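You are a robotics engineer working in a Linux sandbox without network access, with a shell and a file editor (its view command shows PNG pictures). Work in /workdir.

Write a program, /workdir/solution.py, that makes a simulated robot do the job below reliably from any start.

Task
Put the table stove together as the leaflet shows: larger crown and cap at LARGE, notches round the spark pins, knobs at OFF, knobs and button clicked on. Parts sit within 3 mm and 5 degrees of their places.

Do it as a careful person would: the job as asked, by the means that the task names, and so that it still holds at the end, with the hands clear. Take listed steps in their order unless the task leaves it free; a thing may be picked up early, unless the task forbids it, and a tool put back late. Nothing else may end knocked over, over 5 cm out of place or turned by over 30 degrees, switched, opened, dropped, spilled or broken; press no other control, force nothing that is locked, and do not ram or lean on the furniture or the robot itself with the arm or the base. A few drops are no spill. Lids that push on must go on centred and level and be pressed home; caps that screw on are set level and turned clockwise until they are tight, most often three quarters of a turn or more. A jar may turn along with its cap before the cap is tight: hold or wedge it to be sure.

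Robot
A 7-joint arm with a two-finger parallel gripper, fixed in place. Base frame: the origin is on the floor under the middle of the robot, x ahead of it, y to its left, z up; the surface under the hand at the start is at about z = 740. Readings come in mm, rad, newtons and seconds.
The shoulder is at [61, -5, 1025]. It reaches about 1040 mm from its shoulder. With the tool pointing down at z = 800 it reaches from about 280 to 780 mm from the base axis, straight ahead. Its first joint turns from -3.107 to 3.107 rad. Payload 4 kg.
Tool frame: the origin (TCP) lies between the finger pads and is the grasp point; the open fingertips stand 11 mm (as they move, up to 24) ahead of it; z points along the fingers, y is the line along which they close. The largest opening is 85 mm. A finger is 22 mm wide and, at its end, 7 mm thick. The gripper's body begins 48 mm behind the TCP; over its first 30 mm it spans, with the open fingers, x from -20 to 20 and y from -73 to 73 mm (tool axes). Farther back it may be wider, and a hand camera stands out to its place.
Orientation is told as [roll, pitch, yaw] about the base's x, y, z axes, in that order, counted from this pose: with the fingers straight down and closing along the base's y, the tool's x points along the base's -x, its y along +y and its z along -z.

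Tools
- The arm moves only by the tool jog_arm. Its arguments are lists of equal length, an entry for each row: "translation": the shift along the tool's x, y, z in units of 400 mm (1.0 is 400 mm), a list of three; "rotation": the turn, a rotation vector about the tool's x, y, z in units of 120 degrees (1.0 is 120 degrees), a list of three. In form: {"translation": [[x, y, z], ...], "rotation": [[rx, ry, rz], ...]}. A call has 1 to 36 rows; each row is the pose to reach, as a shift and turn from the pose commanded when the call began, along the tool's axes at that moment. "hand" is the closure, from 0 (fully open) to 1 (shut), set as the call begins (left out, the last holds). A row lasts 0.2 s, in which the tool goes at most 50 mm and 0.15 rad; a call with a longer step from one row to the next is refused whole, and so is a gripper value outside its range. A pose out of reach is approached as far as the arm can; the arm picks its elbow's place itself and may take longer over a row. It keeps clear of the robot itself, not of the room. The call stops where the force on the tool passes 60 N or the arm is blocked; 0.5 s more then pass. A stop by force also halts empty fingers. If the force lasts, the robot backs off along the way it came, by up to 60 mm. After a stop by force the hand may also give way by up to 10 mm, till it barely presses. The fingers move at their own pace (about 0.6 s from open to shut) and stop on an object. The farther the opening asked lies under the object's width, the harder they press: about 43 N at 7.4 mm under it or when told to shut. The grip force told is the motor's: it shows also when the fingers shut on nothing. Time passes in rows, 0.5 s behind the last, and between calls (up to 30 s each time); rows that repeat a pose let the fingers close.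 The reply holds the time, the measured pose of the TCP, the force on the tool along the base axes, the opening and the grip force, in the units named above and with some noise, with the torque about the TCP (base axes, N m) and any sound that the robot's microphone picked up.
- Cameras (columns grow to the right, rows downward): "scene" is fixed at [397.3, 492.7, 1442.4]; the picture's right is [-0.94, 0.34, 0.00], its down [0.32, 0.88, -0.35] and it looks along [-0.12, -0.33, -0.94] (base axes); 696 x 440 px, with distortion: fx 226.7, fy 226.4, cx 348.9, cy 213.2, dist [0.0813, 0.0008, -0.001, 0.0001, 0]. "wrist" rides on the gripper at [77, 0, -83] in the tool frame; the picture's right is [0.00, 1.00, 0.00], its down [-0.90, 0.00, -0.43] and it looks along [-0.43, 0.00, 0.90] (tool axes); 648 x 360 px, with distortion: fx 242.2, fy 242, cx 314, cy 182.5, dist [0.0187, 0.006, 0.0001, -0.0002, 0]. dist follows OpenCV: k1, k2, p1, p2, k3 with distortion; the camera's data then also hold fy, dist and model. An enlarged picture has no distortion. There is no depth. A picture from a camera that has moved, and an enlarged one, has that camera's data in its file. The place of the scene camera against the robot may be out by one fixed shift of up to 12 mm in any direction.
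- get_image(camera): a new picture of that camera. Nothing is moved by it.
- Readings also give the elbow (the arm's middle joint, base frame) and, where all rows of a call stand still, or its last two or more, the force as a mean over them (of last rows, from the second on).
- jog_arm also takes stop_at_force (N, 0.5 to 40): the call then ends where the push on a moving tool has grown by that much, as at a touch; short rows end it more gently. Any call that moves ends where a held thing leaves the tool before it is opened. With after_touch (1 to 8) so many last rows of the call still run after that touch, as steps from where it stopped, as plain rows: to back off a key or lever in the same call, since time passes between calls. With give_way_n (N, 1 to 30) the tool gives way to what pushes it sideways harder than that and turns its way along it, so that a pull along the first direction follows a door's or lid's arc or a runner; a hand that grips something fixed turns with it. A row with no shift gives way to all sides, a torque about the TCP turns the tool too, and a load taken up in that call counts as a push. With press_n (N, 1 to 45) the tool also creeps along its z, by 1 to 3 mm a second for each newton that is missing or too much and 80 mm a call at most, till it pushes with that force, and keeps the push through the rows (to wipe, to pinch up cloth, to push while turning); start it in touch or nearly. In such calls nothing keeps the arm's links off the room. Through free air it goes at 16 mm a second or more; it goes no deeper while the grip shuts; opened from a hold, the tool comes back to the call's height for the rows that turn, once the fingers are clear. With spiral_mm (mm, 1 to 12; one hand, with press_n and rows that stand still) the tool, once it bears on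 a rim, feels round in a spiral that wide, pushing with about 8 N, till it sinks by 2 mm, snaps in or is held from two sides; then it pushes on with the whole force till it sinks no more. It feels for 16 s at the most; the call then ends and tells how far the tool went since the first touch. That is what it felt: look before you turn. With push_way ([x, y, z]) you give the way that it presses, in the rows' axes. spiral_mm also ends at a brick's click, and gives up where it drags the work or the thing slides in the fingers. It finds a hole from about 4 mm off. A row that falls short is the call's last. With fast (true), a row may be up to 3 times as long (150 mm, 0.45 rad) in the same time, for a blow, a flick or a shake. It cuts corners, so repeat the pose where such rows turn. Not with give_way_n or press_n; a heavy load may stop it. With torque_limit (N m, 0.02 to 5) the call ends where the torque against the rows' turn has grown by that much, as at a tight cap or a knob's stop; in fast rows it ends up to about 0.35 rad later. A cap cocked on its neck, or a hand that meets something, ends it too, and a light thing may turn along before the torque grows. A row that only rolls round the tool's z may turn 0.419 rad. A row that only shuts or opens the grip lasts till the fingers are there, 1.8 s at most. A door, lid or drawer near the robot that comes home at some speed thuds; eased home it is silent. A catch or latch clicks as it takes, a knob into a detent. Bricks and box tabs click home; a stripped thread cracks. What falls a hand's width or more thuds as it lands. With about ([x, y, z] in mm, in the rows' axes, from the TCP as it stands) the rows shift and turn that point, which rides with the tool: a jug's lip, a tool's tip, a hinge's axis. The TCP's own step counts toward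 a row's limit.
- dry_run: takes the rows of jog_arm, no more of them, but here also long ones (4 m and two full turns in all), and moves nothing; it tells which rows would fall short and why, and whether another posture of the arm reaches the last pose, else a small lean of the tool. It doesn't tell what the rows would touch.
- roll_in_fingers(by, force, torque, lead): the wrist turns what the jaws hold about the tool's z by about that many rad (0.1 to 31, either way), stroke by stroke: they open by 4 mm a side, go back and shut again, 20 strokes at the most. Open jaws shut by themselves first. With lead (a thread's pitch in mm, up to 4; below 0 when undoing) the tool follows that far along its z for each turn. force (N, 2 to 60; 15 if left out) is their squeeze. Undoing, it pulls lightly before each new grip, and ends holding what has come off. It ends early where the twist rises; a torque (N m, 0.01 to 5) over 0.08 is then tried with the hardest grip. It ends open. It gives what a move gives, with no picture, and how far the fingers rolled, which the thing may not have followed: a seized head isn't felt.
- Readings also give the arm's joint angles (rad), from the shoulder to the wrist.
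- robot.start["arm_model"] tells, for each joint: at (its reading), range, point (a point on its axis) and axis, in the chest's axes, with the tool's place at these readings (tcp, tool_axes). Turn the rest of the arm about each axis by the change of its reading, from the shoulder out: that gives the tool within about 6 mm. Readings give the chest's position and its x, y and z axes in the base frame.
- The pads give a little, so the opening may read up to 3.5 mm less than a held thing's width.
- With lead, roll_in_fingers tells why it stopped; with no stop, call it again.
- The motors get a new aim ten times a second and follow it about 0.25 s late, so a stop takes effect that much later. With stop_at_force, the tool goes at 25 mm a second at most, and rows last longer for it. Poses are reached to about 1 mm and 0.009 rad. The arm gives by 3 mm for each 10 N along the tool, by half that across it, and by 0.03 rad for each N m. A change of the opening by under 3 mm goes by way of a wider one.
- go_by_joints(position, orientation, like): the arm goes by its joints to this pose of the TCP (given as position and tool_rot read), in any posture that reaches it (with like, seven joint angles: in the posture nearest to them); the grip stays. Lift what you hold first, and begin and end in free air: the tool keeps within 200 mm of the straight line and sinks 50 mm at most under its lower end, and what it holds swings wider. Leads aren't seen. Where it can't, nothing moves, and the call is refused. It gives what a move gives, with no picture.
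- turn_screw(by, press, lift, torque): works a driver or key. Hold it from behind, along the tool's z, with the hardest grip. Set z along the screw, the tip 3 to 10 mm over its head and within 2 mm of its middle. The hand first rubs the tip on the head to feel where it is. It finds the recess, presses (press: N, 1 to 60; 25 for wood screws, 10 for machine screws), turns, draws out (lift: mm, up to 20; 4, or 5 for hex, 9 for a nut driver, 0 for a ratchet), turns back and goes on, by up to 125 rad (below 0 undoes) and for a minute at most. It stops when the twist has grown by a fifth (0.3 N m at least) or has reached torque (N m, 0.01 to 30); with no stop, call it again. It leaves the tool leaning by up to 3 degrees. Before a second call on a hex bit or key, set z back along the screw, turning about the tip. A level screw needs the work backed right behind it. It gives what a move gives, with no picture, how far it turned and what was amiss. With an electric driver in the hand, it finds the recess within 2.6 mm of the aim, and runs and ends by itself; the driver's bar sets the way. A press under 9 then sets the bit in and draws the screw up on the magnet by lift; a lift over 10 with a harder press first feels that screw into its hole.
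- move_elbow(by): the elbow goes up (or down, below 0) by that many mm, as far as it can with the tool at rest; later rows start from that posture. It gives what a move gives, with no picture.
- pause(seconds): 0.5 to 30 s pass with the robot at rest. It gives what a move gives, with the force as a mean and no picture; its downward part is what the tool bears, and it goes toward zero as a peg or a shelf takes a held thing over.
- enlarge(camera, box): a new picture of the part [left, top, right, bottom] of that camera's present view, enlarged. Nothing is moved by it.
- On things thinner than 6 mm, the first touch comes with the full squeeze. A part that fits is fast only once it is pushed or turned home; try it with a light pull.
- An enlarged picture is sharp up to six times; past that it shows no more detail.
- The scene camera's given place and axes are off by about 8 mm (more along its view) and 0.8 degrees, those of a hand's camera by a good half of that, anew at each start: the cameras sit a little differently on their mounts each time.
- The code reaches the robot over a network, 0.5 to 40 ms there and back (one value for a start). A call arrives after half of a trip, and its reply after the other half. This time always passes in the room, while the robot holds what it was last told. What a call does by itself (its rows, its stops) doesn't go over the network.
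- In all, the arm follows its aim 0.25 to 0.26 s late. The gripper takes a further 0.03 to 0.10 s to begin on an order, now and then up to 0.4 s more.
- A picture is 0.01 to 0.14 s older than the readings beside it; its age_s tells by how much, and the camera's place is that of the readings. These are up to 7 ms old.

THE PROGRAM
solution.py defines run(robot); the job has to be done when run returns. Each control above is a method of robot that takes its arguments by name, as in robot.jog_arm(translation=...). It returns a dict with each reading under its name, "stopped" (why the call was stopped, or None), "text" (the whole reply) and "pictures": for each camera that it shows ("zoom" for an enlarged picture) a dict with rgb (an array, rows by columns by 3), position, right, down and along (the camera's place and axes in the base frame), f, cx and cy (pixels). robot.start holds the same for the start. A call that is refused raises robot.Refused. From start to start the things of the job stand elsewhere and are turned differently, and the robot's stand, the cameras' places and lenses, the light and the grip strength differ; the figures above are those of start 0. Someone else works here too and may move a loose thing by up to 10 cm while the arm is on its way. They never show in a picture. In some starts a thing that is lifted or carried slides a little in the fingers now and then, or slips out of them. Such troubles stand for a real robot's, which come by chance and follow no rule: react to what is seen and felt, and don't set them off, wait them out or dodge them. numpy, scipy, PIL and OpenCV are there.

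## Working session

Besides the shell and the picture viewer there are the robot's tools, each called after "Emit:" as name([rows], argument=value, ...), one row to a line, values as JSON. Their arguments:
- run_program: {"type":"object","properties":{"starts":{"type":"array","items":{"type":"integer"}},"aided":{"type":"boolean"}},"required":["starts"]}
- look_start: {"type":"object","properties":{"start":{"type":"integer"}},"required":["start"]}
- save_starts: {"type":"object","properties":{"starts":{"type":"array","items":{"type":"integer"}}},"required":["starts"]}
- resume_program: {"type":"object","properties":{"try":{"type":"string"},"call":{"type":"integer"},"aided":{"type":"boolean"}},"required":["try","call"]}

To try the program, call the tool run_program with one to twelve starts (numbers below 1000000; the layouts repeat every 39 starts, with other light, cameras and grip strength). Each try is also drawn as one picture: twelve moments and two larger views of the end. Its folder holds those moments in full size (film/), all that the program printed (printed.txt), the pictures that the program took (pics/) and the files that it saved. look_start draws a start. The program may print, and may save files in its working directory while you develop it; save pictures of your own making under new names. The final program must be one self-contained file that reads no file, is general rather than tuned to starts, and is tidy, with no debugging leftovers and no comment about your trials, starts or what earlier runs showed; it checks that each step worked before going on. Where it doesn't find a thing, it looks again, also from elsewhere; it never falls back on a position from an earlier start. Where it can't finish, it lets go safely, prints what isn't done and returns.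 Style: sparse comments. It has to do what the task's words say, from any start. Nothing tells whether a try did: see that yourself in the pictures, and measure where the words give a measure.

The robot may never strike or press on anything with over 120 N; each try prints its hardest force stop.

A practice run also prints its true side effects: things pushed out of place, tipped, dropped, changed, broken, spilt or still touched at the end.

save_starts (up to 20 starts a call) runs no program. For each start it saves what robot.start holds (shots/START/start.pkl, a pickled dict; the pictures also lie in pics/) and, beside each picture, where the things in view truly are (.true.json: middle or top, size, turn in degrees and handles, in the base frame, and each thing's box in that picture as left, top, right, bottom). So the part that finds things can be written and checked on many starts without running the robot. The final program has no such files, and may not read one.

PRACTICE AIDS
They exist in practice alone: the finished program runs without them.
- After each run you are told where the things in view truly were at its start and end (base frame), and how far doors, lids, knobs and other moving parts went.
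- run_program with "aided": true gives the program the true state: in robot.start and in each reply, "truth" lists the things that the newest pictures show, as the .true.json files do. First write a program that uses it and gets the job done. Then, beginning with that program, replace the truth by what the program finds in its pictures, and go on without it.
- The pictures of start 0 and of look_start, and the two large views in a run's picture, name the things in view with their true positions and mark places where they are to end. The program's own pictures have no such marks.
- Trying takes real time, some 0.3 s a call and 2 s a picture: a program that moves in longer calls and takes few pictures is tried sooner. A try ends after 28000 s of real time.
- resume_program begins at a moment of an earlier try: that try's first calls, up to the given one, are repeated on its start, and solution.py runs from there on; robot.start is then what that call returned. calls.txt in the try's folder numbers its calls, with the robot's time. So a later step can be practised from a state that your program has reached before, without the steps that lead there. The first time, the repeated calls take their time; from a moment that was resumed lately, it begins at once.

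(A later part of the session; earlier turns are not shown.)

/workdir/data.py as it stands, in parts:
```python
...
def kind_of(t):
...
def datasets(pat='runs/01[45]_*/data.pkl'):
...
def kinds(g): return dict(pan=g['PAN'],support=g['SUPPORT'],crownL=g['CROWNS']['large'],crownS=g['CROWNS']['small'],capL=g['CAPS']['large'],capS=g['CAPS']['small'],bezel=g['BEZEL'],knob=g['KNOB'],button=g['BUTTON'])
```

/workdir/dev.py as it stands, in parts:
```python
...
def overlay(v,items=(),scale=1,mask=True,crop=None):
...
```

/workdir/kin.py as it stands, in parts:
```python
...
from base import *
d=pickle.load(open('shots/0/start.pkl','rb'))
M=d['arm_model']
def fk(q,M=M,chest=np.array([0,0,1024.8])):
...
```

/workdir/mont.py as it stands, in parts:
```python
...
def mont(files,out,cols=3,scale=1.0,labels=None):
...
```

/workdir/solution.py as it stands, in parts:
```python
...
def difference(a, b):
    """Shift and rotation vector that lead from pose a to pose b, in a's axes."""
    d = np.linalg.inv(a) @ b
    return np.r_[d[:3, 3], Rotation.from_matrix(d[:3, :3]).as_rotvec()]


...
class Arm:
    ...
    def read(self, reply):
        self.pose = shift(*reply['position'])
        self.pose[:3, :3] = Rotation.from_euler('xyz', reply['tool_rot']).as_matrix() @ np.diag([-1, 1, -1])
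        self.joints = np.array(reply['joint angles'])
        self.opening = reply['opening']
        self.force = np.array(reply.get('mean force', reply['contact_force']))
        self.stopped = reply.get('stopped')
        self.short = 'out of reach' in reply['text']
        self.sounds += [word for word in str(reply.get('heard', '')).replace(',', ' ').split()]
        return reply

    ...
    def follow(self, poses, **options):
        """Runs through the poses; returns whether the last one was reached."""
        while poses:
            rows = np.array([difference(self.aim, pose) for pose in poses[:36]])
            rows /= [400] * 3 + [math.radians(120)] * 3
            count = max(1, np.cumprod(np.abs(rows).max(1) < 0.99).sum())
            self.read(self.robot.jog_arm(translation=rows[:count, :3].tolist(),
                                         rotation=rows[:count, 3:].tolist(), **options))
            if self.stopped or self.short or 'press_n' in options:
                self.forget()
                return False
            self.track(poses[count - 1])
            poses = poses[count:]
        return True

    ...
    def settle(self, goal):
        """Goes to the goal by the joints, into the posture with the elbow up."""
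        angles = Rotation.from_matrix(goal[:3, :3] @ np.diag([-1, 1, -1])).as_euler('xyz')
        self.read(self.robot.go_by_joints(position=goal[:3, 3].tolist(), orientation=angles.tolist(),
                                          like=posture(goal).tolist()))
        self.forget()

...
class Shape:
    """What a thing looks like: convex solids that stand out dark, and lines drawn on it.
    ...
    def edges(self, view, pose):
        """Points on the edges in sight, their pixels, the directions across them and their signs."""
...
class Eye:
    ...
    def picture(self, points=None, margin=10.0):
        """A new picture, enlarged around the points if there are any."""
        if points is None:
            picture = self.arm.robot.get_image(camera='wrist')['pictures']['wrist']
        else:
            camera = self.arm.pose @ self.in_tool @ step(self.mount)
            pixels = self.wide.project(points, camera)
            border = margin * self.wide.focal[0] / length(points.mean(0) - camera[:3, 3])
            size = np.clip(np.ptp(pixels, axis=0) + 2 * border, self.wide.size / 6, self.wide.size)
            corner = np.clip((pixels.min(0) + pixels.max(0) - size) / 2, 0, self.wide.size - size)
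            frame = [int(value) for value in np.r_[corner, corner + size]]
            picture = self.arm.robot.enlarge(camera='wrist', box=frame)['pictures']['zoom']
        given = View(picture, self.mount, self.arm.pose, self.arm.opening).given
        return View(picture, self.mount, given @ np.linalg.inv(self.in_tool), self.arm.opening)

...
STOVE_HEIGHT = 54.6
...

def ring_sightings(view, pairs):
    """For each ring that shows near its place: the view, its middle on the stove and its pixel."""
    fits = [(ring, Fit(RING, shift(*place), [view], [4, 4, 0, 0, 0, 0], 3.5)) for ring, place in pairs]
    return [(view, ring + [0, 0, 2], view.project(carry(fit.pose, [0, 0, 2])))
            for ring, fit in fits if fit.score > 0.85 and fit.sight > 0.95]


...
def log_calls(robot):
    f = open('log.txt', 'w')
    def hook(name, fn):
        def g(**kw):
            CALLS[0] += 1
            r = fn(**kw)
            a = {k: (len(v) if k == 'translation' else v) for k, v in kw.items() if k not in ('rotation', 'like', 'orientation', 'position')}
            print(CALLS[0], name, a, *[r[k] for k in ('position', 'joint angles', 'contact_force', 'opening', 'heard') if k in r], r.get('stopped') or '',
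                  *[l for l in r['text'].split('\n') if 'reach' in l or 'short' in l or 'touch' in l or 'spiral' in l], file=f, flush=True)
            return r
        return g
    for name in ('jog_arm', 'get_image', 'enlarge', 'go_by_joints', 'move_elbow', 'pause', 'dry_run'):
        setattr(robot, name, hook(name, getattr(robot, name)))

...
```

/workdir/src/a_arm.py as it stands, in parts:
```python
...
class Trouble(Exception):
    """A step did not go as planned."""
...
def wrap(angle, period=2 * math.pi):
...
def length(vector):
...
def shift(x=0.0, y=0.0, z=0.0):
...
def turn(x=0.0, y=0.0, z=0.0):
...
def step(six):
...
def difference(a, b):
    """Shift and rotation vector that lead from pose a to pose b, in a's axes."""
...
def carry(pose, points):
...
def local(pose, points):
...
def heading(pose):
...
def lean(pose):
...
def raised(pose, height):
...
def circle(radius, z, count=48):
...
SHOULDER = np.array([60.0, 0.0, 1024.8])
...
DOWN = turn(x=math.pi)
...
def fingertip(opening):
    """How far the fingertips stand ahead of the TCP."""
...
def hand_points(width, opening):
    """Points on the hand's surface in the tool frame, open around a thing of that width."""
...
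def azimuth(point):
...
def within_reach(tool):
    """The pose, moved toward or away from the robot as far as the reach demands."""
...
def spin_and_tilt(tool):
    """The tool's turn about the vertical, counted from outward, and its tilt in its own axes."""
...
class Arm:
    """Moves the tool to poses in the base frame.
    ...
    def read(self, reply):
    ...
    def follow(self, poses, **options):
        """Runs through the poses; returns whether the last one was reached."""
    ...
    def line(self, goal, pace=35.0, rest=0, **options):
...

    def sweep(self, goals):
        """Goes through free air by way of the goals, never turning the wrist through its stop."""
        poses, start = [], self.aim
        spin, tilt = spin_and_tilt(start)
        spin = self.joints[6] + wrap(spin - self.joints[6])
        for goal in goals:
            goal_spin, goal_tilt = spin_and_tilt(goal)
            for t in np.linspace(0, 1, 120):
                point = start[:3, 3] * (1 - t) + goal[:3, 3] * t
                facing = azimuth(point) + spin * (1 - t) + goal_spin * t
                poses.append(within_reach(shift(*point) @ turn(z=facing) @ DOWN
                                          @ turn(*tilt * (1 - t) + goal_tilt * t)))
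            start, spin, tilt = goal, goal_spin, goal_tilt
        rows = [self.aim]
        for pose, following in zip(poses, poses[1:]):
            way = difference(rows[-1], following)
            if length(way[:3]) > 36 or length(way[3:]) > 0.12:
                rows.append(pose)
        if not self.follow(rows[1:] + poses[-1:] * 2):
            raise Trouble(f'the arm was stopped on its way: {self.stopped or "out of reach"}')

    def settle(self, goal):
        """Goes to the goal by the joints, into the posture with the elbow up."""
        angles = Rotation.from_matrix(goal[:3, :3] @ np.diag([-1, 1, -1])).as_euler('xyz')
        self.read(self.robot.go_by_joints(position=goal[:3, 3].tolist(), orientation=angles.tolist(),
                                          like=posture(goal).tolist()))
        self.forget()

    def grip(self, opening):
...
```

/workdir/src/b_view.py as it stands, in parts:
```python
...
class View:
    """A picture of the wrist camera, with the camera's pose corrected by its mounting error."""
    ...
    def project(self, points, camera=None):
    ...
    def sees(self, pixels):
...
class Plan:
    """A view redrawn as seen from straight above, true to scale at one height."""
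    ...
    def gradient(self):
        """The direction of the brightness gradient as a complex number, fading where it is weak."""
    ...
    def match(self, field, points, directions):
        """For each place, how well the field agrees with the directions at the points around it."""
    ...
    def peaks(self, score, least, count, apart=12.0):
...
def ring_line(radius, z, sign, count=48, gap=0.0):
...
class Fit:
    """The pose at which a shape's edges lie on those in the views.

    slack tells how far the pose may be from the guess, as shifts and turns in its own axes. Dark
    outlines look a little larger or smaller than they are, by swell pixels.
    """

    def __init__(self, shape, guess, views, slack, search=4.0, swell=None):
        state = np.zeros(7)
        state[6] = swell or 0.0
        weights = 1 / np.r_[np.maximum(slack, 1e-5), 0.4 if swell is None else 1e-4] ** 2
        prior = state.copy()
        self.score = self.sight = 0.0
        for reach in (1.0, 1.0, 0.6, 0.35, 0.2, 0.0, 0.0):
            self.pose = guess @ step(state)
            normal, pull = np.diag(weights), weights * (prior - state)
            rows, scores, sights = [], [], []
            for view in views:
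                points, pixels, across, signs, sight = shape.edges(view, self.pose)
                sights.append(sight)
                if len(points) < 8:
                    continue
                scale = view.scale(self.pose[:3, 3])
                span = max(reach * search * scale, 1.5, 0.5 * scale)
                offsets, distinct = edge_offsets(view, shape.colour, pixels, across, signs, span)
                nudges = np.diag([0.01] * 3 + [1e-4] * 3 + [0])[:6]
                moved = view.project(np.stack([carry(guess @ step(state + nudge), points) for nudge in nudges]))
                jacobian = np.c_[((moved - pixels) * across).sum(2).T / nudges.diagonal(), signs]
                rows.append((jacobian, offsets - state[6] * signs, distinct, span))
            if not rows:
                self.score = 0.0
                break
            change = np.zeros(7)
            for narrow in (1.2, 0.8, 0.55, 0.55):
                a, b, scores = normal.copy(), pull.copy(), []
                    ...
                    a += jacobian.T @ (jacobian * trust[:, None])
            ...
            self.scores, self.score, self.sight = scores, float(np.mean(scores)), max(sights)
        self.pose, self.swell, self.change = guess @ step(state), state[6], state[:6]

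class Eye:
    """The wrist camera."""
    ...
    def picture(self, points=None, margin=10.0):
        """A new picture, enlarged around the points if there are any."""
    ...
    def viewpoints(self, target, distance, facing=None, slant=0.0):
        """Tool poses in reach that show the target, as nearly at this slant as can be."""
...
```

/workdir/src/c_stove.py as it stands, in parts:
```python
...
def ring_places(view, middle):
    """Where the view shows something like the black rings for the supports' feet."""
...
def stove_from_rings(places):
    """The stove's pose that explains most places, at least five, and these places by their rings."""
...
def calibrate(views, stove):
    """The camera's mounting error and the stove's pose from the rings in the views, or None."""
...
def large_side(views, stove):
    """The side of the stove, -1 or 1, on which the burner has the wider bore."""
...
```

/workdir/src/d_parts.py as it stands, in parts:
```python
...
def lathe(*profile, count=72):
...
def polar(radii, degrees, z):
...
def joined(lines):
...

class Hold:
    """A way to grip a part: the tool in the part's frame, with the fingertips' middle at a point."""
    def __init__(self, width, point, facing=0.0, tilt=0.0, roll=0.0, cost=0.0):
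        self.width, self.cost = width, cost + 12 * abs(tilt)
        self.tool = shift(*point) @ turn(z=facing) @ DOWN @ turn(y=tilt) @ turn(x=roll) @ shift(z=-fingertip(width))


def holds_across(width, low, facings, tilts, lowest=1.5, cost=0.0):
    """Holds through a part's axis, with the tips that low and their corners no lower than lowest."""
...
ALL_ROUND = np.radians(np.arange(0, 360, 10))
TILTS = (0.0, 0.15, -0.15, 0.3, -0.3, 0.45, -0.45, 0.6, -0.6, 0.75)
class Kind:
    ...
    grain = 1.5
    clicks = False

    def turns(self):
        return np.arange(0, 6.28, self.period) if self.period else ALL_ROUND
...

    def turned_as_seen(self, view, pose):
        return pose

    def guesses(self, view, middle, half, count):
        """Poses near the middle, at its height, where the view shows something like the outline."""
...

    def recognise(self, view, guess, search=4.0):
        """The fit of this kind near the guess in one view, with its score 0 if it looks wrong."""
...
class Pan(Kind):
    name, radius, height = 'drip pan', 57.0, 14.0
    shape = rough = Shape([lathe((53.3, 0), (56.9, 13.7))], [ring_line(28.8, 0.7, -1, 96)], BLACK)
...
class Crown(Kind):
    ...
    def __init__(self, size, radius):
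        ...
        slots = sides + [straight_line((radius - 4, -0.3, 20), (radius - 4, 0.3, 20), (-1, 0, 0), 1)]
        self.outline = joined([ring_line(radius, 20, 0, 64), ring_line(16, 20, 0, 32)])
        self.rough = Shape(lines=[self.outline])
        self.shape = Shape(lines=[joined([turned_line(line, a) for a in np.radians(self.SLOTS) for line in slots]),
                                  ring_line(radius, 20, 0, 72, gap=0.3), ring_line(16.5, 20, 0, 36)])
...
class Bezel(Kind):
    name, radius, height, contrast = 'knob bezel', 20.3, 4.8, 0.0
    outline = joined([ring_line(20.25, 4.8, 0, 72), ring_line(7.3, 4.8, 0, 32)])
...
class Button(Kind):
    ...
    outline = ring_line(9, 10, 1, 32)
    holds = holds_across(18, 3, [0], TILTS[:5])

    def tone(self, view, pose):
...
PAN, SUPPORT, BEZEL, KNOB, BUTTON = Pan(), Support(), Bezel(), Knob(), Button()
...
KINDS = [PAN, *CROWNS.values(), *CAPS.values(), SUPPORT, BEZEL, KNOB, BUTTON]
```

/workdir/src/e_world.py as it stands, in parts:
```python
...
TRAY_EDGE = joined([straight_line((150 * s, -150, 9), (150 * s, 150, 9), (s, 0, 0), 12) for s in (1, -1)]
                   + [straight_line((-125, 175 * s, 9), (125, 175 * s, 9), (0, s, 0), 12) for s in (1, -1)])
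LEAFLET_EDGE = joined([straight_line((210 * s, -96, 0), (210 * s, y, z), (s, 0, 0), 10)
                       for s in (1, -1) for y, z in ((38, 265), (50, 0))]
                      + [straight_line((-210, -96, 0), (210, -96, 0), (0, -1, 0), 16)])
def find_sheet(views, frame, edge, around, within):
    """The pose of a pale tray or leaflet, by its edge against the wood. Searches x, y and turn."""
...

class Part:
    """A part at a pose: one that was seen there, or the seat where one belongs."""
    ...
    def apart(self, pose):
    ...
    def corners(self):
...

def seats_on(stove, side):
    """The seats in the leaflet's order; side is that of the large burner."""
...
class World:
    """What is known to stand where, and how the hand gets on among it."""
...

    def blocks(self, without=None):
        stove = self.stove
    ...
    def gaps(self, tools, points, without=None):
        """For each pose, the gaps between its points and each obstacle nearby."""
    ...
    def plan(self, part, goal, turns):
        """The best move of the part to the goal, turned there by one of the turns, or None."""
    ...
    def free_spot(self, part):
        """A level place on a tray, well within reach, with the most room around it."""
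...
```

```bash
cd /workdir; python3 - <<'E'
import pickle
d=pickle.load(open('shots/0/start.pkl','rb'))
print([ (j['range']) for j in d['arm_model']['joints']] if 'joints' in d['arm_model'] else d['arm_model'])
p='src/a_arm.py'; s=open(p).read()
a=s.index('    def sweep(self, goals):'); b=s.index('    def settle(')
s=s[:a]+'''    def route(self, goals):
        """Poses on a way through the goals that never turns the wrist through its stop."""
        poses, start = [], self.aim
        spin, tilt = spin_and_tilt(start)
        spin = self.joints[6] + wrap(spin - self.joints[6])
        for goal in goals:
            goal_spin, goal_tilt = spin_and_tilt(goal)
            for t in np.linspace(0, 1, 100):
                point = start[:3, 3] * (1 - t) + goal[:3, 3] * t
                facing = azimuth(point) + spin * (1 - t) + goal_spin * t
                poses.append(within_reach(shift(*point) @ turn(z=facing) @ DOWN
                                          @ turn(*tilt * (1 - t) + goal_tilt * t)))
            start, spin, tilt = goal, goal_spin, goal_tilt
        rows = [self.aim]
        for pose, following in zip(poses, poses[1:]):
            way = difference(rows[-1], following)
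            if length(way[:3]) > 36 or length(way[3:]) > 0.12:
                rows.append(pose)
        return rows[1:] + poses[-1:]

    def sweep(self, goals):
        """Goes through free air by way of the goals."""
        rows = self.route(goals)
        if not self.follow(rows + rows[-1:]):
            raise Trouble(f'the arm was stopped on its way: {self.stopped or "out of reach"}')

'''+s[b:]
open(p,'w').write(s)

p='src/b_view.py'; s=open(p).read()
s=s.replace('''    slack tells how far the pose may be from the guess, as shifts and turns in its own axes. Dark
    outlines look a little larger or smaller than they are, by swell pixels.
    """

    def __init__(self, shape, guess, views, slack, search=4.0, swell=None):
        state = np.zeros(7)
''','''    slack tells how far the pose may be from the guess, as shifts and turns in the axes, a frame on
    the shape. Dark outlines look a little larger or smaller than they are, by swell pixels.
    """

    def __init__(self, shape, guess, views, slack, search=4.0, swell=None, axes=np.eye(4)):
        def placed(state):
            return guess @ axes @ step(state) @ np.linalg.inv(axes)

        state = np.zeros(7)
''')
s=s.replace("self.pose = guess @ step(state)\n","self.pose = placed(state)\n")
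s=s.replace("carry(guess @ step(state + nudge), points)","carry(placed(state + nudge), points)")
s=s.replace("self.pose, self.swell, self.change = guess @ step(state), state[6], state[:6]","self.pose, self.swell, self.change = placed(state), state[6], state[:6]")
open(p,'w').write(s)

p='src/d_parts.py'; s=open(p).read()
s=s.replace('''        self.tool = shift(*point) @ turn(z=facing) @ DOWN @ turn(y=tilt) @ turn(x=roll) @ shift(z=-fingertip(width))
''','''        self.axes = shift(*point) @ turn(z=facing)
        self.tool = self.axes @ DOWN @ turn(y=tilt) @ turn(x=roll) @ shift(z=-fingertip(width))
''')
s=s.replace('''    holds = holds_across(18, 3, [0], TILTS[:5])
''','''    holds = holds_across(18, 3, [0], TILTS[:5]) + [Hold(18, (x, 0, 3), cost=5) for x in (-5, 5)]
''')
s=s.replace('''    clicks = False
''','''    clicks = False
    sway = 0.01             # how far it may roll between the fingers
''')
s=s.replace("name, radius, height = 'drip pan', 57.0, 14.0","name, radius, height, sway = 'drip pan', 57.0, 14.0, 0.1")
open(p,'w').write(s)
E
cat > src/f_job.py <<'E'


# ---------------------------------------------------------------- finding things

TABLE_HEIGHT = 740.0
CRUISE = 66.0           # height over the stove's plate that clears everything on it


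class Scout:
    """Moves about over the table and keeps the world up to date."""
    STOVE_VIEWS = ((0, 40, 0, 0.1), (-130, 20, 1.57, 0), (-100, 20, 1.57, 0.6), (-110, 50, 0, -0.3),
                   (110, 50, 0, 0.45), (100, 20, -1.57, 0.6), (130, 20, -1.57, 0))
    TABLE_VIEWS = ((420, 130), (400, -120), (0, -170), (-400, -120), (-420, 130))

    def __init__(self, arm):
        self.arm, self.eye = arm, Eye(arm)
        self.world = None

    def find_stove(self):
        """Finds the stove, calibrates the camera on it and returns the views."""
        for distance, bearing in itertools.product((380, 460), (0.45, 0.0, 0.9, -0.5)):
            middle = SHOULDER * [1, 1, 0] + carry(turn(z=bearing), [470, 0, TABLE_HEIGHT + STOVE_HEIGHT])
            self.arm.settle(next(self.eye.viewpoints(middle, distance, slant=0.1)))
            stove = stove_from_rings(ring_places(self.eye.picture(), middle))[0]
            if stove is None:
                continue
            views = []
            for x, y, facing, slant in self.STOVE_VIEWS:
                for tool in self.eye.viewpoints(carry(stove, [x, y, 0]), 280, heading(stove) + math.pi / 2 + facing, slant):
                    self.arm.sweep([tool])
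                    views.append(self.eye.picture())
                    break
            found = calibrate(views, stove)
            if found:
                self.eye.mount, stove = found
                self.world = World(stove, large_side(views, stove))
                return views
        raise Trouble('the stove was not found')

    def get_bearings(self):
        stove_views, views = self.find_stove(), []
        world = self.world
        for x, y in self.TABLE_VIEWS:
            self.arm.sweep([next(self.eye.viewpoints(carry(world.table, [x, y, 0]), 350))])
            views.append(self.eye.picture())
            self.scan(views[-1])
        trays = [find_sheet(views, world.table, TRAY_EDGE, (x, 0, 0), (63, 84, 0.112)) for x in (-400, 400)]
        world.trays = [tray for tray in trays if tray is not None]
        leaflet = find_sheet(stove_views + views, world.table, LEAFLET_EDGE, (0, 320, 0), (140, 98, 0.196))
        if leaflet is not None:
            world.leaflet = leaflet

    def travel(self, goal, cargo=None):
        """Goes to the goal over everything, and round the front of the leaflet if need be."""
        stove = self.world.stove
        points = hand_points(self.arm.opening, self.arm.opening)
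        if cargo is not None:
            points = np.r_[points, cargo]

        def aloft(tool):
            return raised(tool, max(0, stove[2, 3] + CRUISE - carry(tool, points)[:, 2].min()))

        def in_front(tool):
            return shift(*-stove[:3, 1] * max(0, local(stove, tool[:3, 3])[1] - 20)) @ tool

        up, down = aloft(self.arm.aim), aloft(goal)
        rows = [row for row in self.arm.route([up, down]) if row[2, 3] > min(up[2, 3], down[2, 3]) - 1]
        detour = [in_front(up), in_front(down)] if self.world.gaps(rows, points).min() < 15 else []
        self.arm.sweep([up, *detour, down, goal])

    def look_at(self, target, distance, slant=0.0, aside=0.0):
        hand = hand_points(self.arm.opening, self.arm.opening)
        for extra, more in itertools.product((0, 60), (0, 0.6, -0.6, 1.2, -1.2)):
            for tool in self.eye.viewpoints(target, distance + extra, azimuth(target) + aside + more, slant):
                if self.world.gaps([tool], hand).min() > 25:
                    self.travel(tool)
                    return
        raise Trouble('there is no room to look')

    def examine(self, part):
        """Looks at the part enlarged; returns what was found at its place, if anything."""
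        view = self.eye.picture(part.corners())
        fit = part.kind.recognise(view, part.pose)
        if fit.score > 0.56:
            found = Part(part.kind, fit.pose, fit.score)
            found.view = view
            return found

    def scan(self, view):
        """Adds the loose parts that the view shows to the world, and forgets where they lay before."""
        world = self.world
        middle = np.r_[view.eye[:2], world.table[2, 3] + 2.5]
        hints = [hint for kind in world.wanted() for hint in kind.hints(view, middle, 300)
                 if world.on_table(hint.place)]
        seen = []
        for hint in sorted(hints, key=lambda hint: -hint.score):
            known = [part for part in world.loose if part.kind is hint.kind and part.apart(hint.pose) < 8]
            if known:
                seen += known
            elif not any(part.apart(hint.pose) < 0.6 * part.kind.radius for part in seen if part.kind is not SUPPORT):
                found = self.examine(hint)
                if found:
                    seen.append(found)
        world.update(seen)

    def survey(self, aside=0.0):
        for x, y in self.TABLE_VIEWS:
            self.look_at(carry(self.world.table, [x, y, 0]), 350, aside=aside)
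            self.scan(self.eye.picture())

    def locate(self, seat):
        """A fresh, close sighting of a loose part for the seat."""
        world = self.world
        for aside in (0.0, 0.7, -0.7):
            while parts := [part for part in world.loose if part.kind is seat.kind]:
                part = min(parts, key=lambda part: part.apart(seat.pose))
                self.look_at(part.place, 200 + part.kind.radius, aside=aside)
                found = self.examine(part)
                world.loose.remove(part)
                if found:
                    world.loose.append(found)
                    return found
                self.scan(self.eye.picture())
            self.survey(aside)
        raise Trouble(f'no {seat.kind.name} was found')


# ---------------------------------------------------------------- handling

HOVER = 34.0


class Load:
    """A part in the fingers."""

    def __init__(self, kind, move):
        self.kind, self.hold, self.opening = kind, move.hold, move.opening
        self.in_tool = np.linalg.inv(move.hold.tool)
        self.swell = None


class Fitter:
    def __init__(self, robot):
        self.arm = Arm(robot)
        self.scout = Scout(self.arm)
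        self.eye = self.scout.eye
        self.load = None

    @property
    def world(self):
        return self.scout.world

    def rise(self, height):
        self.arm.line(within_reach(raised(self.arm.aim, height)), pace=15)

    def measure_load(self, slack, search):
        load = self.load
        view = self.eye.picture(carry(self.arm.pose @ load.in_tool, load.kind.shape.corners), 6)
        return Fit(load.kind.shape, view.tool @ load.in_tool, [view], slack, search, load.swell, load.hold.axes), view

    def pick(self, part, move):
        arm, kind = self.arm, part.kind
        arm.grip(move.opening)
        self.scout.travel(raised(move.source, 50))
        views = [part.view, self.eye.picture(part.corners())]
        fit = Fit(kind.shape, part.pose, views, [2, 2, 4, 0.05, 0.05, 0.05 * bool(kind.period)], 2.5)
        if min(fit.scores) < 0.4:
            raise Trouble(f'the {kind.name} has moved')
        grasp = np.linalg.inv(part.pose) @ move.source
        part.pose = fit.pose if lean(fit.pose) > 1.3 / kind.radius else shift(*fit.pose[:3, 3]) @ turn(z=heading(fit.pose))
        tool = part.pose @ grasp
        arm.line(raised(tool, 45), rest=1)
        arm.line(tool, pace=5, stop_at_force=4)
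        if arm.pose[2, 3] > tool[2, 3] + 2.5:
            raise Trouble(f'something is in the way at the {kind.name}')
        self.load = Load(kind, move)
        self.load.in_tool = np.linalg.inv(arm.pose) @ part.pose
        self.measure_load([1, 1, 0.5, 0.01, 0.01, 0.01], 2)
        arm.grip(0)
        if abs(arm.opening - move.hold.width) > 2.5:
            raise Trouble(f'the {kind.name} is not between the fingers')
        fit, view = self.measure_load([2, 2, 0.7, kind.sway, 0.01, 0.03 * bool(kind.period)], 3)
        self.load.in_tool, self.load.swell = np.linalg.inv(view.tool) @ fit.pose, fit.swell
        self.world.loose.remove(part)

    def check_load(self):
        load, kind = self.load, self.load.kind
        if self.arm.opening < load.hold.width - 3:
            raise Trouble(f'the {kind.name} slipped out of the fingers')
        fit, view = self.measure_load([3, 0.3, 3, kind.sway, 0.06, 0.02 * bool(kind.period)], 4)
        load.in_tool = np.linalg.inv(view.tool) @ fit.pose

    def put(self, goal, seat):
        arm, load = self.arm, self.load
        self.rise(30)
        self.scout.travel(raised(goal, HOVER) @ np.linalg.inv(load.in_tool), carry(load.in_tool, load.kind.shape.corners))
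        self.check_load()
        tool = goal @ np.linalg.inv(load.in_tool)
        arm.line(raised(tool, HOVER - 4), rest=1)
        arm.line(raised(tool, -2.5), pace=3, stop_at_force=6)
        print('down', load.kind.name, difference(goal, arm.pose @ load.in_tool), arm.stopped, arm.force)
        down = local(arm.aim, arm.aim[:3, 3] - [0, 0, 1]).tolist()
        if seat and arm.pose[2, 3] > tool[2, 3] + 2 or seat and load.kind.clicks:
            if arm.pose[2, 3] > tool[2, 3] + 4:
                arm.follow([arm.aim] * 4, press_n=12, push_way=down, spiral_mm=3)
                print('spiral', difference(goal, arm.pose @ load.in_tool), arm.stopped, arm.force, arm.sounds)
            if load.kind.clicks:
                arm.follow([arm.aim] * 8, press_n=22, push_way=down)
                print('press', difference(goal, arm.pose @ load.in_tool), arm.stopped, arm.force, arm.sounds)
            arm.follow([arm.aim] * 8, press_n=3, push_way=down)
            print('ease', difference(goal, arm.pose @ load.in_tool), arm.stopped, arm.force, arm.sounds)
        self.let_go()

    def let_go(self):
        if self.load:
            self.arm.grip(self.load.opening)
            self.load = None
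        self.rise(45)

    def fill(self, seat):
        world = self.world
        part = self.scout.locate(seat)
        move = world.plan(part, seat.pose, seat.kind.turns())
        if move is None or move.cost > 45:
            spot = world.free_spot(part)
            relay = None if spot is None else world.plan(part, spot, ALL_ROUND)
            if relay and (move is None or relay.cost + 25 < move.cost):
                self.pick(part, relay)
                goal = relay.target @ np.linalg.inv(relay.hold.tool)
                self.put(goal, None)
                world.loose.append(Part(part.kind, goal))
                return
        if move is None:
            raise Trouble(f'the {part.kind.name} is out of reach')
        self.pick(part, move)
        goal = move.target @ np.linalg.inv(move.hold.tool)
        self.put(goal, seat)
        view = self.eye.picture(seat.corners())
        fit = Fit(seat.kind.shape, goal, [view], [3, 3, 0.5, 0.02, 0.02, 0.1 * bool(seat.kind.period)], 3)
        world.filled.append(seat)

    def work(self):
        self.scout.get_bearings()
        for seat in self.world.seats:
            for _ in range(5):
                try:
                    self.fill(seat)
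                except Trouble as trouble:
                    print(trouble)
                    self.let_go()
                if seat in self.world.filled:
                    break
            else:
                return


def run(robot):
    Fitter(robot).work()
E
python3 - <<'E'
p='/workdir/src/e_world.py'; s=open(p).read()
s=s.replace('''    def blocks(self, without=None):''','''    def wanted(self):
        return [kind for kind in KINDS if any(seat.kind is kind and seat not in self.filled for seat in self.seats)]

    def on_table(self, place):
        x, y, _ = np.abs(local(self.stove, place) + [0, 10, 0])
        return x > 220 or y > 130

    def update(self, seen):
        """Takes in the parts of one view. A new one stands for an unseen one of its kind nearby."""
        for part in seen:
            if part not in self.loose:
                same = [old for old in self.loose if old.kind is part.kind and old not in seen]
                stale = min(same, key=lambda old: old.apart(part.pose), default=None)
                if stale and stale.apart(part.pose) < 130:
                    self.loose.remove(stale)
                self.loose.append(part)

    def blocks(self, without=None):''')
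a=s.index('class Part:'); b=s.index('def seats_on')
part=s[a:b]; s=s[:a]+s[b:]
open(p,'w').write(s)
p='/workdir/src/d_parts.py'; s=open(p).read()
s=s.replace('class Hold:',part+'class Hold:')
s=s.replace('''    def recognise(self, view, guess, search=4.0):''','''    def hints(self, view, middle, half):
        """The places in a wide view that are worth a closer look."""
        fits = [self.recognise(view, guess) for guess in self.guesses(view, middle + [0, 0, self.perch], half, 5)]
        return [Part(self, fit.pose, fit.score) for fit in fits if fit.score > 0.55 and fit.sight > 0.7]

    def recognise(self, view, guess, search=4.0):''')
s=s.replace("    clicks = False\n","    clicks = False\n    perch = 0.0             # how high over the tray it is kept\n")
s=s.replace("name, radius, height, contrast = 'knob bezel', 20.3, 4.8, 0.0","name, radius, height, contrast, perch = 'knob bezel', 20.3, 4.8, 0.0, 6.0")
s=s.replace('''    def turned_as_seen(self, view, pose):
        pixels = view.project(carry(pose, polar(self.radius''','''    def hints(self, view, middle, half):
        fits = [Fit(self.rough, guess, [view], [4, 4, 1.5, 0.03, 0.03, 0], 4) for guess in self.guesses(view, middle, half, 3)]
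        return [Part(self, fit.pose, 0.8 * fit.score) for fit in fits if fit.score > 0.7 and fit.sight > 0.7]

    def turned_as_seen(self, view, pose):
        pixels = view.project(carry(pose, polar(self.radius''')
open(p,'w').write(s)
E
cat > t12.py <<'E'
from data import *
load('a_arm','b_view','c_stove','d_parts')
import time,collections
K=kinds(globals()); true=collections.defaultdict(list); false=collections.defaultdict(list)
for name,d in datasets():
    st=d['stove']; TH=[t for t in d['truth'] if kind_of(t)]; found=collections.defaultdict(list)
    for i,(tag,p,tool,op) in enumerate(d['rec']):
        if tag!='survey': continue
        v=View(p,d['mount'],tool,op)
        mid=np.r_[v.eye[:2],st[2,3]-52]
        for kn in ('crownL','crownS'):
            k=K[kn]
            for g in k.guesses(v,mid,300,4):
                f=Fit(k.rough,g,[v],[4, 4, 1.5, 0.03, 0.03, 0], 4)
                hit=[j for j,t in enumerate(TH) if kind_of(t)==kn and length(f.pose[:2,3]-t['centre'][:2])<7]
                if hit: found[hit[0]].append(round(f.score,2))
                elif f.score>0.4:
                    near=[kind_of(t) for t in TH if length(f.pose[:2,3]-t['centre'][:2])<12]
                    false[kn].append((round(f.score,2),near[0] if near else local(st,f.pose[:3,3])[:2].round().tolist()))
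    print(name,list(found.values()))
for k in false: print(k,len(false[k]),sorted(false[k],key=lambda x:-x[0])[:25])
E
python3 t12.py
```

```text
{'at': [0.11275, 0.4311, 0.76341, 1.40848, -0.29653, 1.41773, -2.49181], 'range': [[-3.05433, 3.05433], [-2.19911, 2.19911], [-3.05433, 3.05433], [0.03491, 2.53073], [-3.05433, 3.05433], [-2.04204, 2.04204], [-3.05433, 3.05433]], 'point': [[60.0, 0.0, -128.4], [60.6, -5.3, 0.0], [148.7, -1.8, 191.1], [239.5, 13.1, 380.4], [407.1, -106.4, 347.1], [490.6, -169.5, 331.1], [490.9, -169.5, 163.6]], 'axis': [[0.0, 0.0, 1.0], [-0.1125, 0.9937, 0.0], [-0.4152, -0.047, -0.9085], [0.5429, 0.7885, -0.2889], [-0.7875, 0.5975, 0.1511], [0.6045, 0.7966, 0.0], [-0.0011, 0.0008, 1.0]], 'slides': [False, False, False, False, False, False, False], 'tcp': [491.0, -169.7, 21.6], 'tool_axes': [[-1.0, -0.0007, -0.0011], [-0.0007, 1.0, -0.0008], [0.0011, -0.0008, -1.0]]}
014_start1 [[0.76, 0.85], [0.83]]
014_start11 [[0.76], [0.82]]
014_start16 [[0.83], [0.75]]
014_start22 [[0.9], [0.82]]
015_start10 [[0.83], [0.87]]
015_start24 [[0.72]]
015_start25 [[0.78, 0.81], [0.81]]
015_start34 [[0.86], [0.79]]
015_start37 [[0.79, 0.81], [0.76]]
015_start6 [[0.85], [0.87]]
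crownL 61 [(0.67, 'capL'), (0.67, 'capL'), (0.67, 'capL'), (0.67, 'capL'), (0.67, 'capL'), (0.67, 'capL'), (0.67, 'capL'), (0.67, 'capL'), (0.67, 'capL'), (0.67, 'capL'), (0.67, 'capL'), (0.67, 'capL'), (0.67, 'capL'), (0.67, 'capL'), (0.64, 'pan'), (0.63, 'capL'), (0.63, [-460.0, -98.0]), (0.63, 'capL'), (0.62, 'pan'), (0.62, 'capL'), (0.61, 'pan'), (0.61, 'pan'), (0.61, 'pan'), (0.61, 'capL'), (0.61, 'capL')]
crownS 78 [(0.73, 'crownL'), (0.7, 'crownL'), (0.67, 'capS'), (0.67, 'capS'), (0.67, 'capS'), (0.67, 'capS'), (0.67, 'capS'), (0.67, 'capS'), (0.67, 'capS'), (0.67, 'capS'), (0.67, 'crownL'), (0.67, 'crownL'), (0.67, 'capS'), (0.67, 'capS'), (0.67, 'capS'), (0.67, 'capS'), (0.66, 'bezel'), (0.65, 'crownL'), (0.64, 'capS'), (0.63, 'pan'), (0.61, 'crownL'), (0.61, 'capS'), (0.61, 'capS'), (0.59, 'crownL'), (0.59, [265.0, -12.0])]
```

```bash
cd /workdir; cat > t13.py <<'E'
from data import *
load('a_arm','b_view','c_stove','d_parts')
K=kinds(globals()); ims=[]
for name,d in datasets():
    if name not in('015_start24','014_start1'): continue
    st=d['stove']; t=[t for t in d['truth'] if kind_of(t)=='crownS'][0]; k=K['crownS']
    for i,(tag,p,tool,op) in enumerate(d['rec']):
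        if tag!='survey': continue
        v=View(p,d['mount'],tool,op); u=v.project(np.array(t['centre']))
        if not(0<u[0]<648 and 0<u[1]<360): continue
        mid=np.r_[v.eye[:2],st[2,3]-52]
        it=[]
        for n,g in enumerate(k.guesses(v,mid,300,8)):
            if length(g[:2,3]-t['centre'][:2])<15:
                f=Fit(k.rough,g,[v],[4, 4, 1.5, 0.03, 0.03, 0], 4); it.append((k.rough,f.pose)); print(name,n,f.score,f.pose[:3,3],t['centre'],v.eye,k.recognise(v,g).score)
        im=overlay(v,it,4); x,y=(u*4).astype(int); ims.append(im[max(0,y-150):y+150,max(0,x-150):x+150])
mont(ims,'v/m1.png',4)
E
python3 t13.py
```

```text
014_start1 0 0.8262058695157369 [ 667.99 -224.43  742.95] [668.0, -224.0, 750.0] [ 617.7  -338.69 1094.34] 0.0
015_start24 4 0.5560720837305463 [ 692.97 -151.23  741.93] [699.0, -148.0, 754.0] [ 477.75 -277.47 1100.07] 0.0
015_start24 2 0.42078741391499835 [ 702.66 -154.39  743.23] [699.0, -148.0, 754.0] [ 725.66 -291.23 1094.15] 0.0
```

View /workdir/v/m1.png

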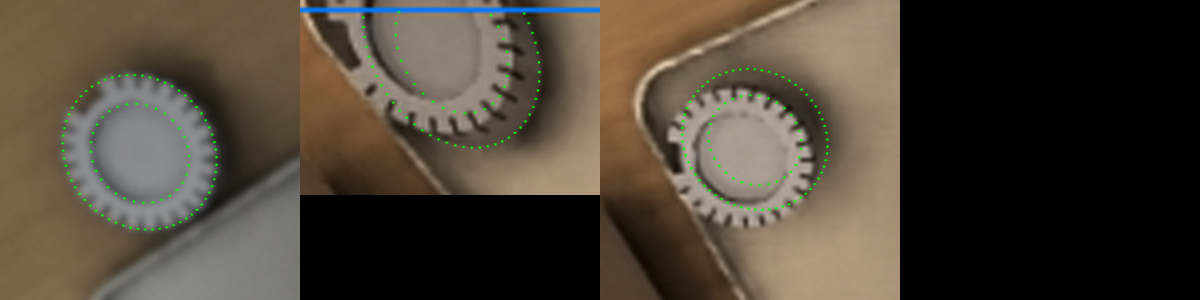

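```bash
cd /workdir; cat > t12.py <<'E'
from data import *
load('a_arm','b_view','c_stove','d_parts')
import time,collections
K=kinds(globals())
def slots(k,view,middle,half,count):
    plan=Plan(view,middle+[0,0,20],half,0.8)
    tone=np.log(plan.grey+25)
    gaps=cv2.morphologyEx(tone,cv2.MORPH_BLACKHAT,cv2.getStructuringElement(cv2.MORPH_ELLIPSE,(7,7)))*plan.clear
    field=plan.gradient()
    pts=lathe((k.radius-1.5,0),(k.radius-3,0),count=96)
    tang=1j*np.exp(1j*np.arctan2(pts[:,1],pts[:,0]))
    a=plan.match(np.minimum(gaps,0.15)/0.15+0j,pts,np.ones(len(pts)))
    b=plan.match(field**2/(np.abs(field)+1e-6),pts,tang**2)
    out=[]
    for sc in (a,b,a*np.maximum(b,0)):
        out.append([(plan.points[c],sc[c]) for c in plan.peaks(sc,0.0,count)])
    return out
for name,d in datasets():
    st=d['stove']; TH=[t for t in d['truth'] if kind_of(t)]
    for kn in ('crownL','crownS'):
        k=K[kn]; t=[t for t in TH if kind_of(t)==kn][0]; txt=''
        for i,(tag,p,tool,op) in enumerate(d['rec']):
            if tag!='survey': continue
            v=View(p,d['mount'],tool,op)
            if not v.sees(v.project(circle(30,0)+t['centre'])).all() or np.abs(v.eye[:2]-t['centre'][:2]).max()>280: continue
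            for g in slots(k,v,np.r_[v.eye[:2],st[2,3]-52],300,8):
                e=[length(q[:2]-t['centre'][:2]) for q,_ in g]; j=int(np.argmin(e))
                txt+=f' #{j} {e[j]:4.1f} {g[j][1]:.2f}/{g[1 if j==0 else 0][1]:.2f} |'
            txt+='|'
        print(name[4:].ljust(8),kn,txt)
E
python3 t12.py
```

```text
start1   crownL  #3 125.4 0.30/0.32 | #2 29.2 0.24/0.26 | #5 40.0 0.02/0.03 || #5 11.5 0.27/0.33 | #4 28.1 0.26/0.30 | #1 27.1 0.03/0.04 ||
start1   crownS  #0  8.8 0.44/0.36 | #3 29.6 0.27/0.34 | #5 176.8 0.03/0.04 ||
start11  crownL  #0  6.0 0.38/0.31 | #3 148.8 0.25/0.29 | #6 51.0 0.02/0.03 ||
start11  crownS  #0  9.8 0.56/0.39 | #5 133.0 0.25/0.28 | #5 25.9 0.04/0.04 ||
start16  crownL  #1  0.9 0.34/0.38 | #7 46.7 0.22/0.26 | #3 39.6 0.03/0.03 ||
start16  crownS  #1 10.9 0.42/0.46 | #5 101.4 0.27/0.29 | #3 137.3 0.05/0.08 ||
start22  crownL  #1  7.7 0.30/0.36 | #5 183.0 0.25/0.31 | #6 184.7 0.03/0.04 ||
start22  crownS  #0  7.6 0.53/0.43 | #0 53.5 0.32/0.31 | #0 25.6 0.06/0.05 ||
start10  crownL  #1  7.8 0.29/0.31 | #6 150.3 0.23/0.30 | #4 39.2 0.02/0.03 ||
start10  crownS  #1  9.8 0.35/0.38 | #0 181.5 0.32/0.30 | #2 131.6 0.04/0.04 ||
start24  crownL  #0  5.9 0.35/0.34 | #1 134.6 0.26/0.28 | #2 32.6 0.03/0.04 || #1  1.9 0.41/0.46 | #0  2.1 0.25/0.24 | #0  2.1 0.10/0.03 ||
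start24  crownS  #2  5.9 0.42/0.43 | #4 28.8 0.25/0.33 | #2 28.8 0.05/0.06 ||
start25  crownL  #5  6.0 0.27/0.33 | #7 28.9 0.21/0.26 | #6 29.8 0.02/0.03 || #2 12.2 0.32/0.34 | #3 89.1 0.22/0.24 | #2 34.8 0.02/0.02 ||
start25  crownS  #1 128.5 0.33/0.35 | #7 154.3 0.24/0.27 | #4 37.0 0.03/0.04 ||
start34  crownL  #2 15.4 0.30/0.30 | #3 193.3 0.26/0.27 | #5 149.2 0.02/0.03 ||
start34  crownS  #0 12.7 0.50/0.47 | #4 36.9 0.24/0.30 | #0  1.8 0.05/0.05 || #0  7.1 0.46/0.40 | #1 124.5 0.28/0.30 | #5 32.9 0.03/0.04 ||
start37  crownL  #1  6.7 0.39/0.42 | #6 132.5 0.23/0.30 | #1 33.0 0.04/0.05 || #0  0.8 0.36/0.33 | #5 31.2 0.21/0.25 | #0  0.8 0.06/0.04 ||
start37  crownS  #4  8.9 0.34/0.47 | #1 199.7 0.29/0.30 | #2 158.1 0.05/0.08 ||
start6   crownL  #0  7.4 0.34/0.30 | #2 187.1 0.25/0.28 | #6 33.2 0.02/0.04 ||
start6   crownS  #0  0.7 0.40/0.35 | #7 153.5 0.26/0.35 | #0  0.7 0.08/0.04 ||
```

```bash
cd /workdir; cat > t12.py <<'E'
from data import *
load('a_arm','b_view','c_stove','d_parts')
import time,collections,copy
K=kinds(globals())
for name,d in datasets():
    st=d['stove']; TH=[t for t in d['truth'] if kind_of(t)]
    for kn in ('crownL','crownS'):
        k=K[kn]; t=[t for t in TH if kind_of(t)==kn][0]; txt=''
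        k2=copy.copy(k); k2.outline=ring_line(k.radius,20,-1,64)
        k3=copy.copy(k); a=ring_line(k.radius,20,-1,64); b=ring_line(17,20,-1,24); k3.outline=joined([a,(b[0],-b[1],-1)])
        for i,(tag,p,tool,op) in enumerate(d['rec']):
            if tag!='survey': continue
            v=View(p,d['mount'],tool,op)
            if not v.sees(v.project(circle(30,0)+t['centre'])).all() or np.abs(v.eye[:2]-t['centre'][:2]).max()>280: continue
            for kk in (k,k2,k3):
                g=kk.guesses(v,np.r_[v.eye[:2],st[2,3]-52],300,8)
                e=[length(q[:2,3]-t['centre'][:2]) for q in g]; j=int(np.argmin(e))
                txt+=f' #{j} {e[j]:4.1f} {k.recognise(v,g[j]).score:.2f}|'
            txt+='|'
        print(name[4:].ljust(8),kn,txt)
E
python3 t12.py
```

```text
start1   crownL  #1  2.4 0.00| #1  0.9 0.88| #0  0.9 0.88|| #1  1.6 0.89| #1  1.6 0.89| #0  2.9 0.88||
start1   crownS  #0  1.0 0.00| #0  2.3 0.00| #0  1.1 0.00||
start11  crownL  #1  2.2 0.94| #0  1.2 0.94| #0  1.2 0.94||
start11  crownS  #2  1.0 0.96| #2  3.0 0.96| #1  1.0 0.96||
start16  crownL  #0  1.3 0.96| #0  1.3 0.96| #0  1.3 0.96||
start16  crownS  #1  1.7 0.93| #0  1.7 0.93| #0  1.7 0.93||
start22  crownL  #0  1.5 0.95| #0  1.5 0.95| #0  2.9 0.95||
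start22  crownS  #2  2.3 0.95| #0  1.5 0.95| #0  2.3 0.95||
start10  crownL  #0  0.6 0.93| #1  0.6 0.93| #0  0.6 0.93||
start10  crownS  #1  0.8 0.94| #0  1.9 0.94| #0  1.9 0.94||
start24  crownL  #2  2.3 0.95| #1  2.2 0.95| #0  2.2 0.95|| #2 11.2 0.00| #3  2.2 0.92| #1  1.9 0.92||
start24  crownS  #2  7.9 0.00| #0  1.4 0.91| #0  1.4 0.91||
start25  crownL  #0  1.3 0.88| #0  1.3 0.88| #0  1.3 0.88|| #0  1.1 0.92| #1  1.1 0.92| #0  1.1 0.92||
start25  crownS  #3  1.2 0.00| #1  0.9 0.00| #0  0.9 0.00||
start34  crownL  #0  2.0 0.96| #1  2.9 0.96| #0  2.0 0.96||
start34  crownS  #3  1.6 0.94| #1  3.5 0.94| #0  3.0 0.93|| #2  7.5 0.00| #1  3.0 0.94| #0  3.0 0.94||
start37  crownL  #2  4.3 0.93| #5  2.5 0.93| #1  1.1 0.93|| #2  0.2 0.91| #2  2.1 0.89| #1  1.6 0.90||
start37  crownS  #2  1.1 0.95| #0  2.5 0.94| #0  1.2 0.95||
start6   crownL  #0  1.6 0.96| #0  1.6 0.96| #0  1.6 0.96||
start6   crownS  #1  2.4 0.93| #0  2.4 0.93| #0  1.1 0.92||
```

```bash
cd /workdir; python3 - <<'E'
p='/workdir/src/d_parts.py'; s=open(p).read()
s=s.replace('''        self.outline = joined([ring_line(radius, 20, 0, 64), ring_line(16, 20, 0, 32)])
        self.rough = Shape(lines=[self.outline])
''','''        recess = ring_line(17, 20, 1, 24)
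        self.outline = joined([ring_line(radius, 20, -1, 64), (recess[0], -recess[1])])
        self.rough = Shape(lines=[ring_line(radius, 20, 0, 64), ring_line(16, 20, 0, 32)])
''')
s=s.replace("for fit in fits if fit.score > 0.7 and fit.sight > 0.7]\n\n    def turned_as_seen(self, view, pose):\n        pixels","for fit in fits if fit.score > 0.6 and fit.sight > 0.7]\n\n    def turned_as_seen(self, view, pose):\n        pixels")
open(p,'w').write(s)
E
cat > src/x_dev.py <<'E'

import sys, os, time, pickle
np.set_printoptions(precision=2, suppress=True, linewidth=200)
CALLS = [0]; TRUTH = []; LOG = open('log.txt', 'w'); _print = print; SHOTS = []
def log(*a): _print(*a, file=LOG, flush=True)
def print(*a): _print(*a); log('>>>', *a)
def six(d): return np.r_[d[:3], np.degrees(d[3:6])].round(1)
def log_calls(robot):
    def hook(name, fn):
        def g(**kw):
            CALLS[0] += 1
            r = fn(**kw)
            if 'truth' in r: TRUTH[:] = r['truth']
            if name in ('get_image', 'enlarge'): return r
            a = {k: (len(v) if k == 'translation' else v) for k, v in kw.items() if k not in ('rotation', 'like', 'orientation', 'position', 'push_way')}
            log(' ', CALLS[0], name[:3], a, *[np.array(r[k]) for k in ('position', 'joint angles', 'contact_force', 'opening', 'heard') if k in r], (r.get('stopped') or '')[:60],
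                  *[l[:200] for l in r['text'].split('\n') if 'reach' in l or 'short' in l or 'touch' in l or 'spiral' in l or 'sank' in l])
            return r
        return g
    for name in ('jog_arm', 'get_image', 'enlarge', 'go_by_joints', 'move_elbow', 'pause', 'dry_run'):
        setattr(robot, name, hook(name, getattr(robot, name)))
def overlay(v, shape, pose, label):
    im = v.rgb[..., ::-1].copy()
    e = v.clear != cv2.erode(v.clear, np.ones((2, 2))); im[e] = (255, 120, 0)
    for u in shape.edges(v, pose)[1]: cv2.circle(im, tuple((u * 16).astype(int).tolist()), 9, (0, 255, 0), -1, cv2.LINE_AA, 4)
    cv2.putText(im, label, (4, 16), 0, 0.55, (0, 255, 255), 1); return im
_Fit = Fit
class Fit(_Fit):
    def __init__(self, shape, guess, views, *a, **k):
        super().__init__(shape, guess, views, *a, **k)
        f = sys._getframe(1); names = []
        while f and len(names) < 5: names.append(f.f_code.co_name); f = f.f_back
        if 'hints' in names or 'ring_sightings' in names or 'large_side' in names: return
        kind = next((q for q in KINDS if q.shape is shape), None)
        if kind is None or (names[0] == 'recognise' and shape is kind.rough and a[0][0] > 3): return
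        who = '<'.join(n for n in names[:3] if n[0] != '<')
        t = min((t for t in TRUTH if 'size' in t and t['name'].split()[-1] == kind.name.split()[-1]), key=lambda t: length(self.pose[:3, 3] - t['centre']), default=None)
        tr = '' if t is None else f"TRUE d={np.r_[(carry(self.pose,[0,0,kind.height/2]) - t['centre'])].round(1)} yaw {math.degrees(wrap(heading(self.pose) - math.radians(t['yaw'] + 90 * (kind is KNOB)), kind.period or 1e-6)):.0f} tilt {t['tilt']}"
        log(CALLS[0], who, kind.name, f'score {self.score:.2f} sight {self.sight:.2f} swell {self.swell:.1f}', six(self.change), self.pose[:3, 3].round(1), f'lean {math.degrees(lean(self.pose)):.1f}', tr)
        cv2.imwrite(f'f{CALLS[0]:04d}_{names[0]}.jpg', overlay(views[-1], shape, self.pose, f'{CALLS[0]} {who} {self.score:.2f}'))
_run = run
def run(robot):
    log_calls(robot)
    _run(robot)
    log('cpu', time.process_time(), 'calls', CALLS[0])
E
cat > build.sh <<'E'
#!/bin/bash
cd /workdir; cat src/[a-h]_*.py ${@} > solution.py; python3 -c "import ast;ast.parse(open('solution.py').read())"; wc -l solution.py
E
chmod +x build.sh; ./build.sh src/x_dev.py
```

```text
1284 solution.py
```

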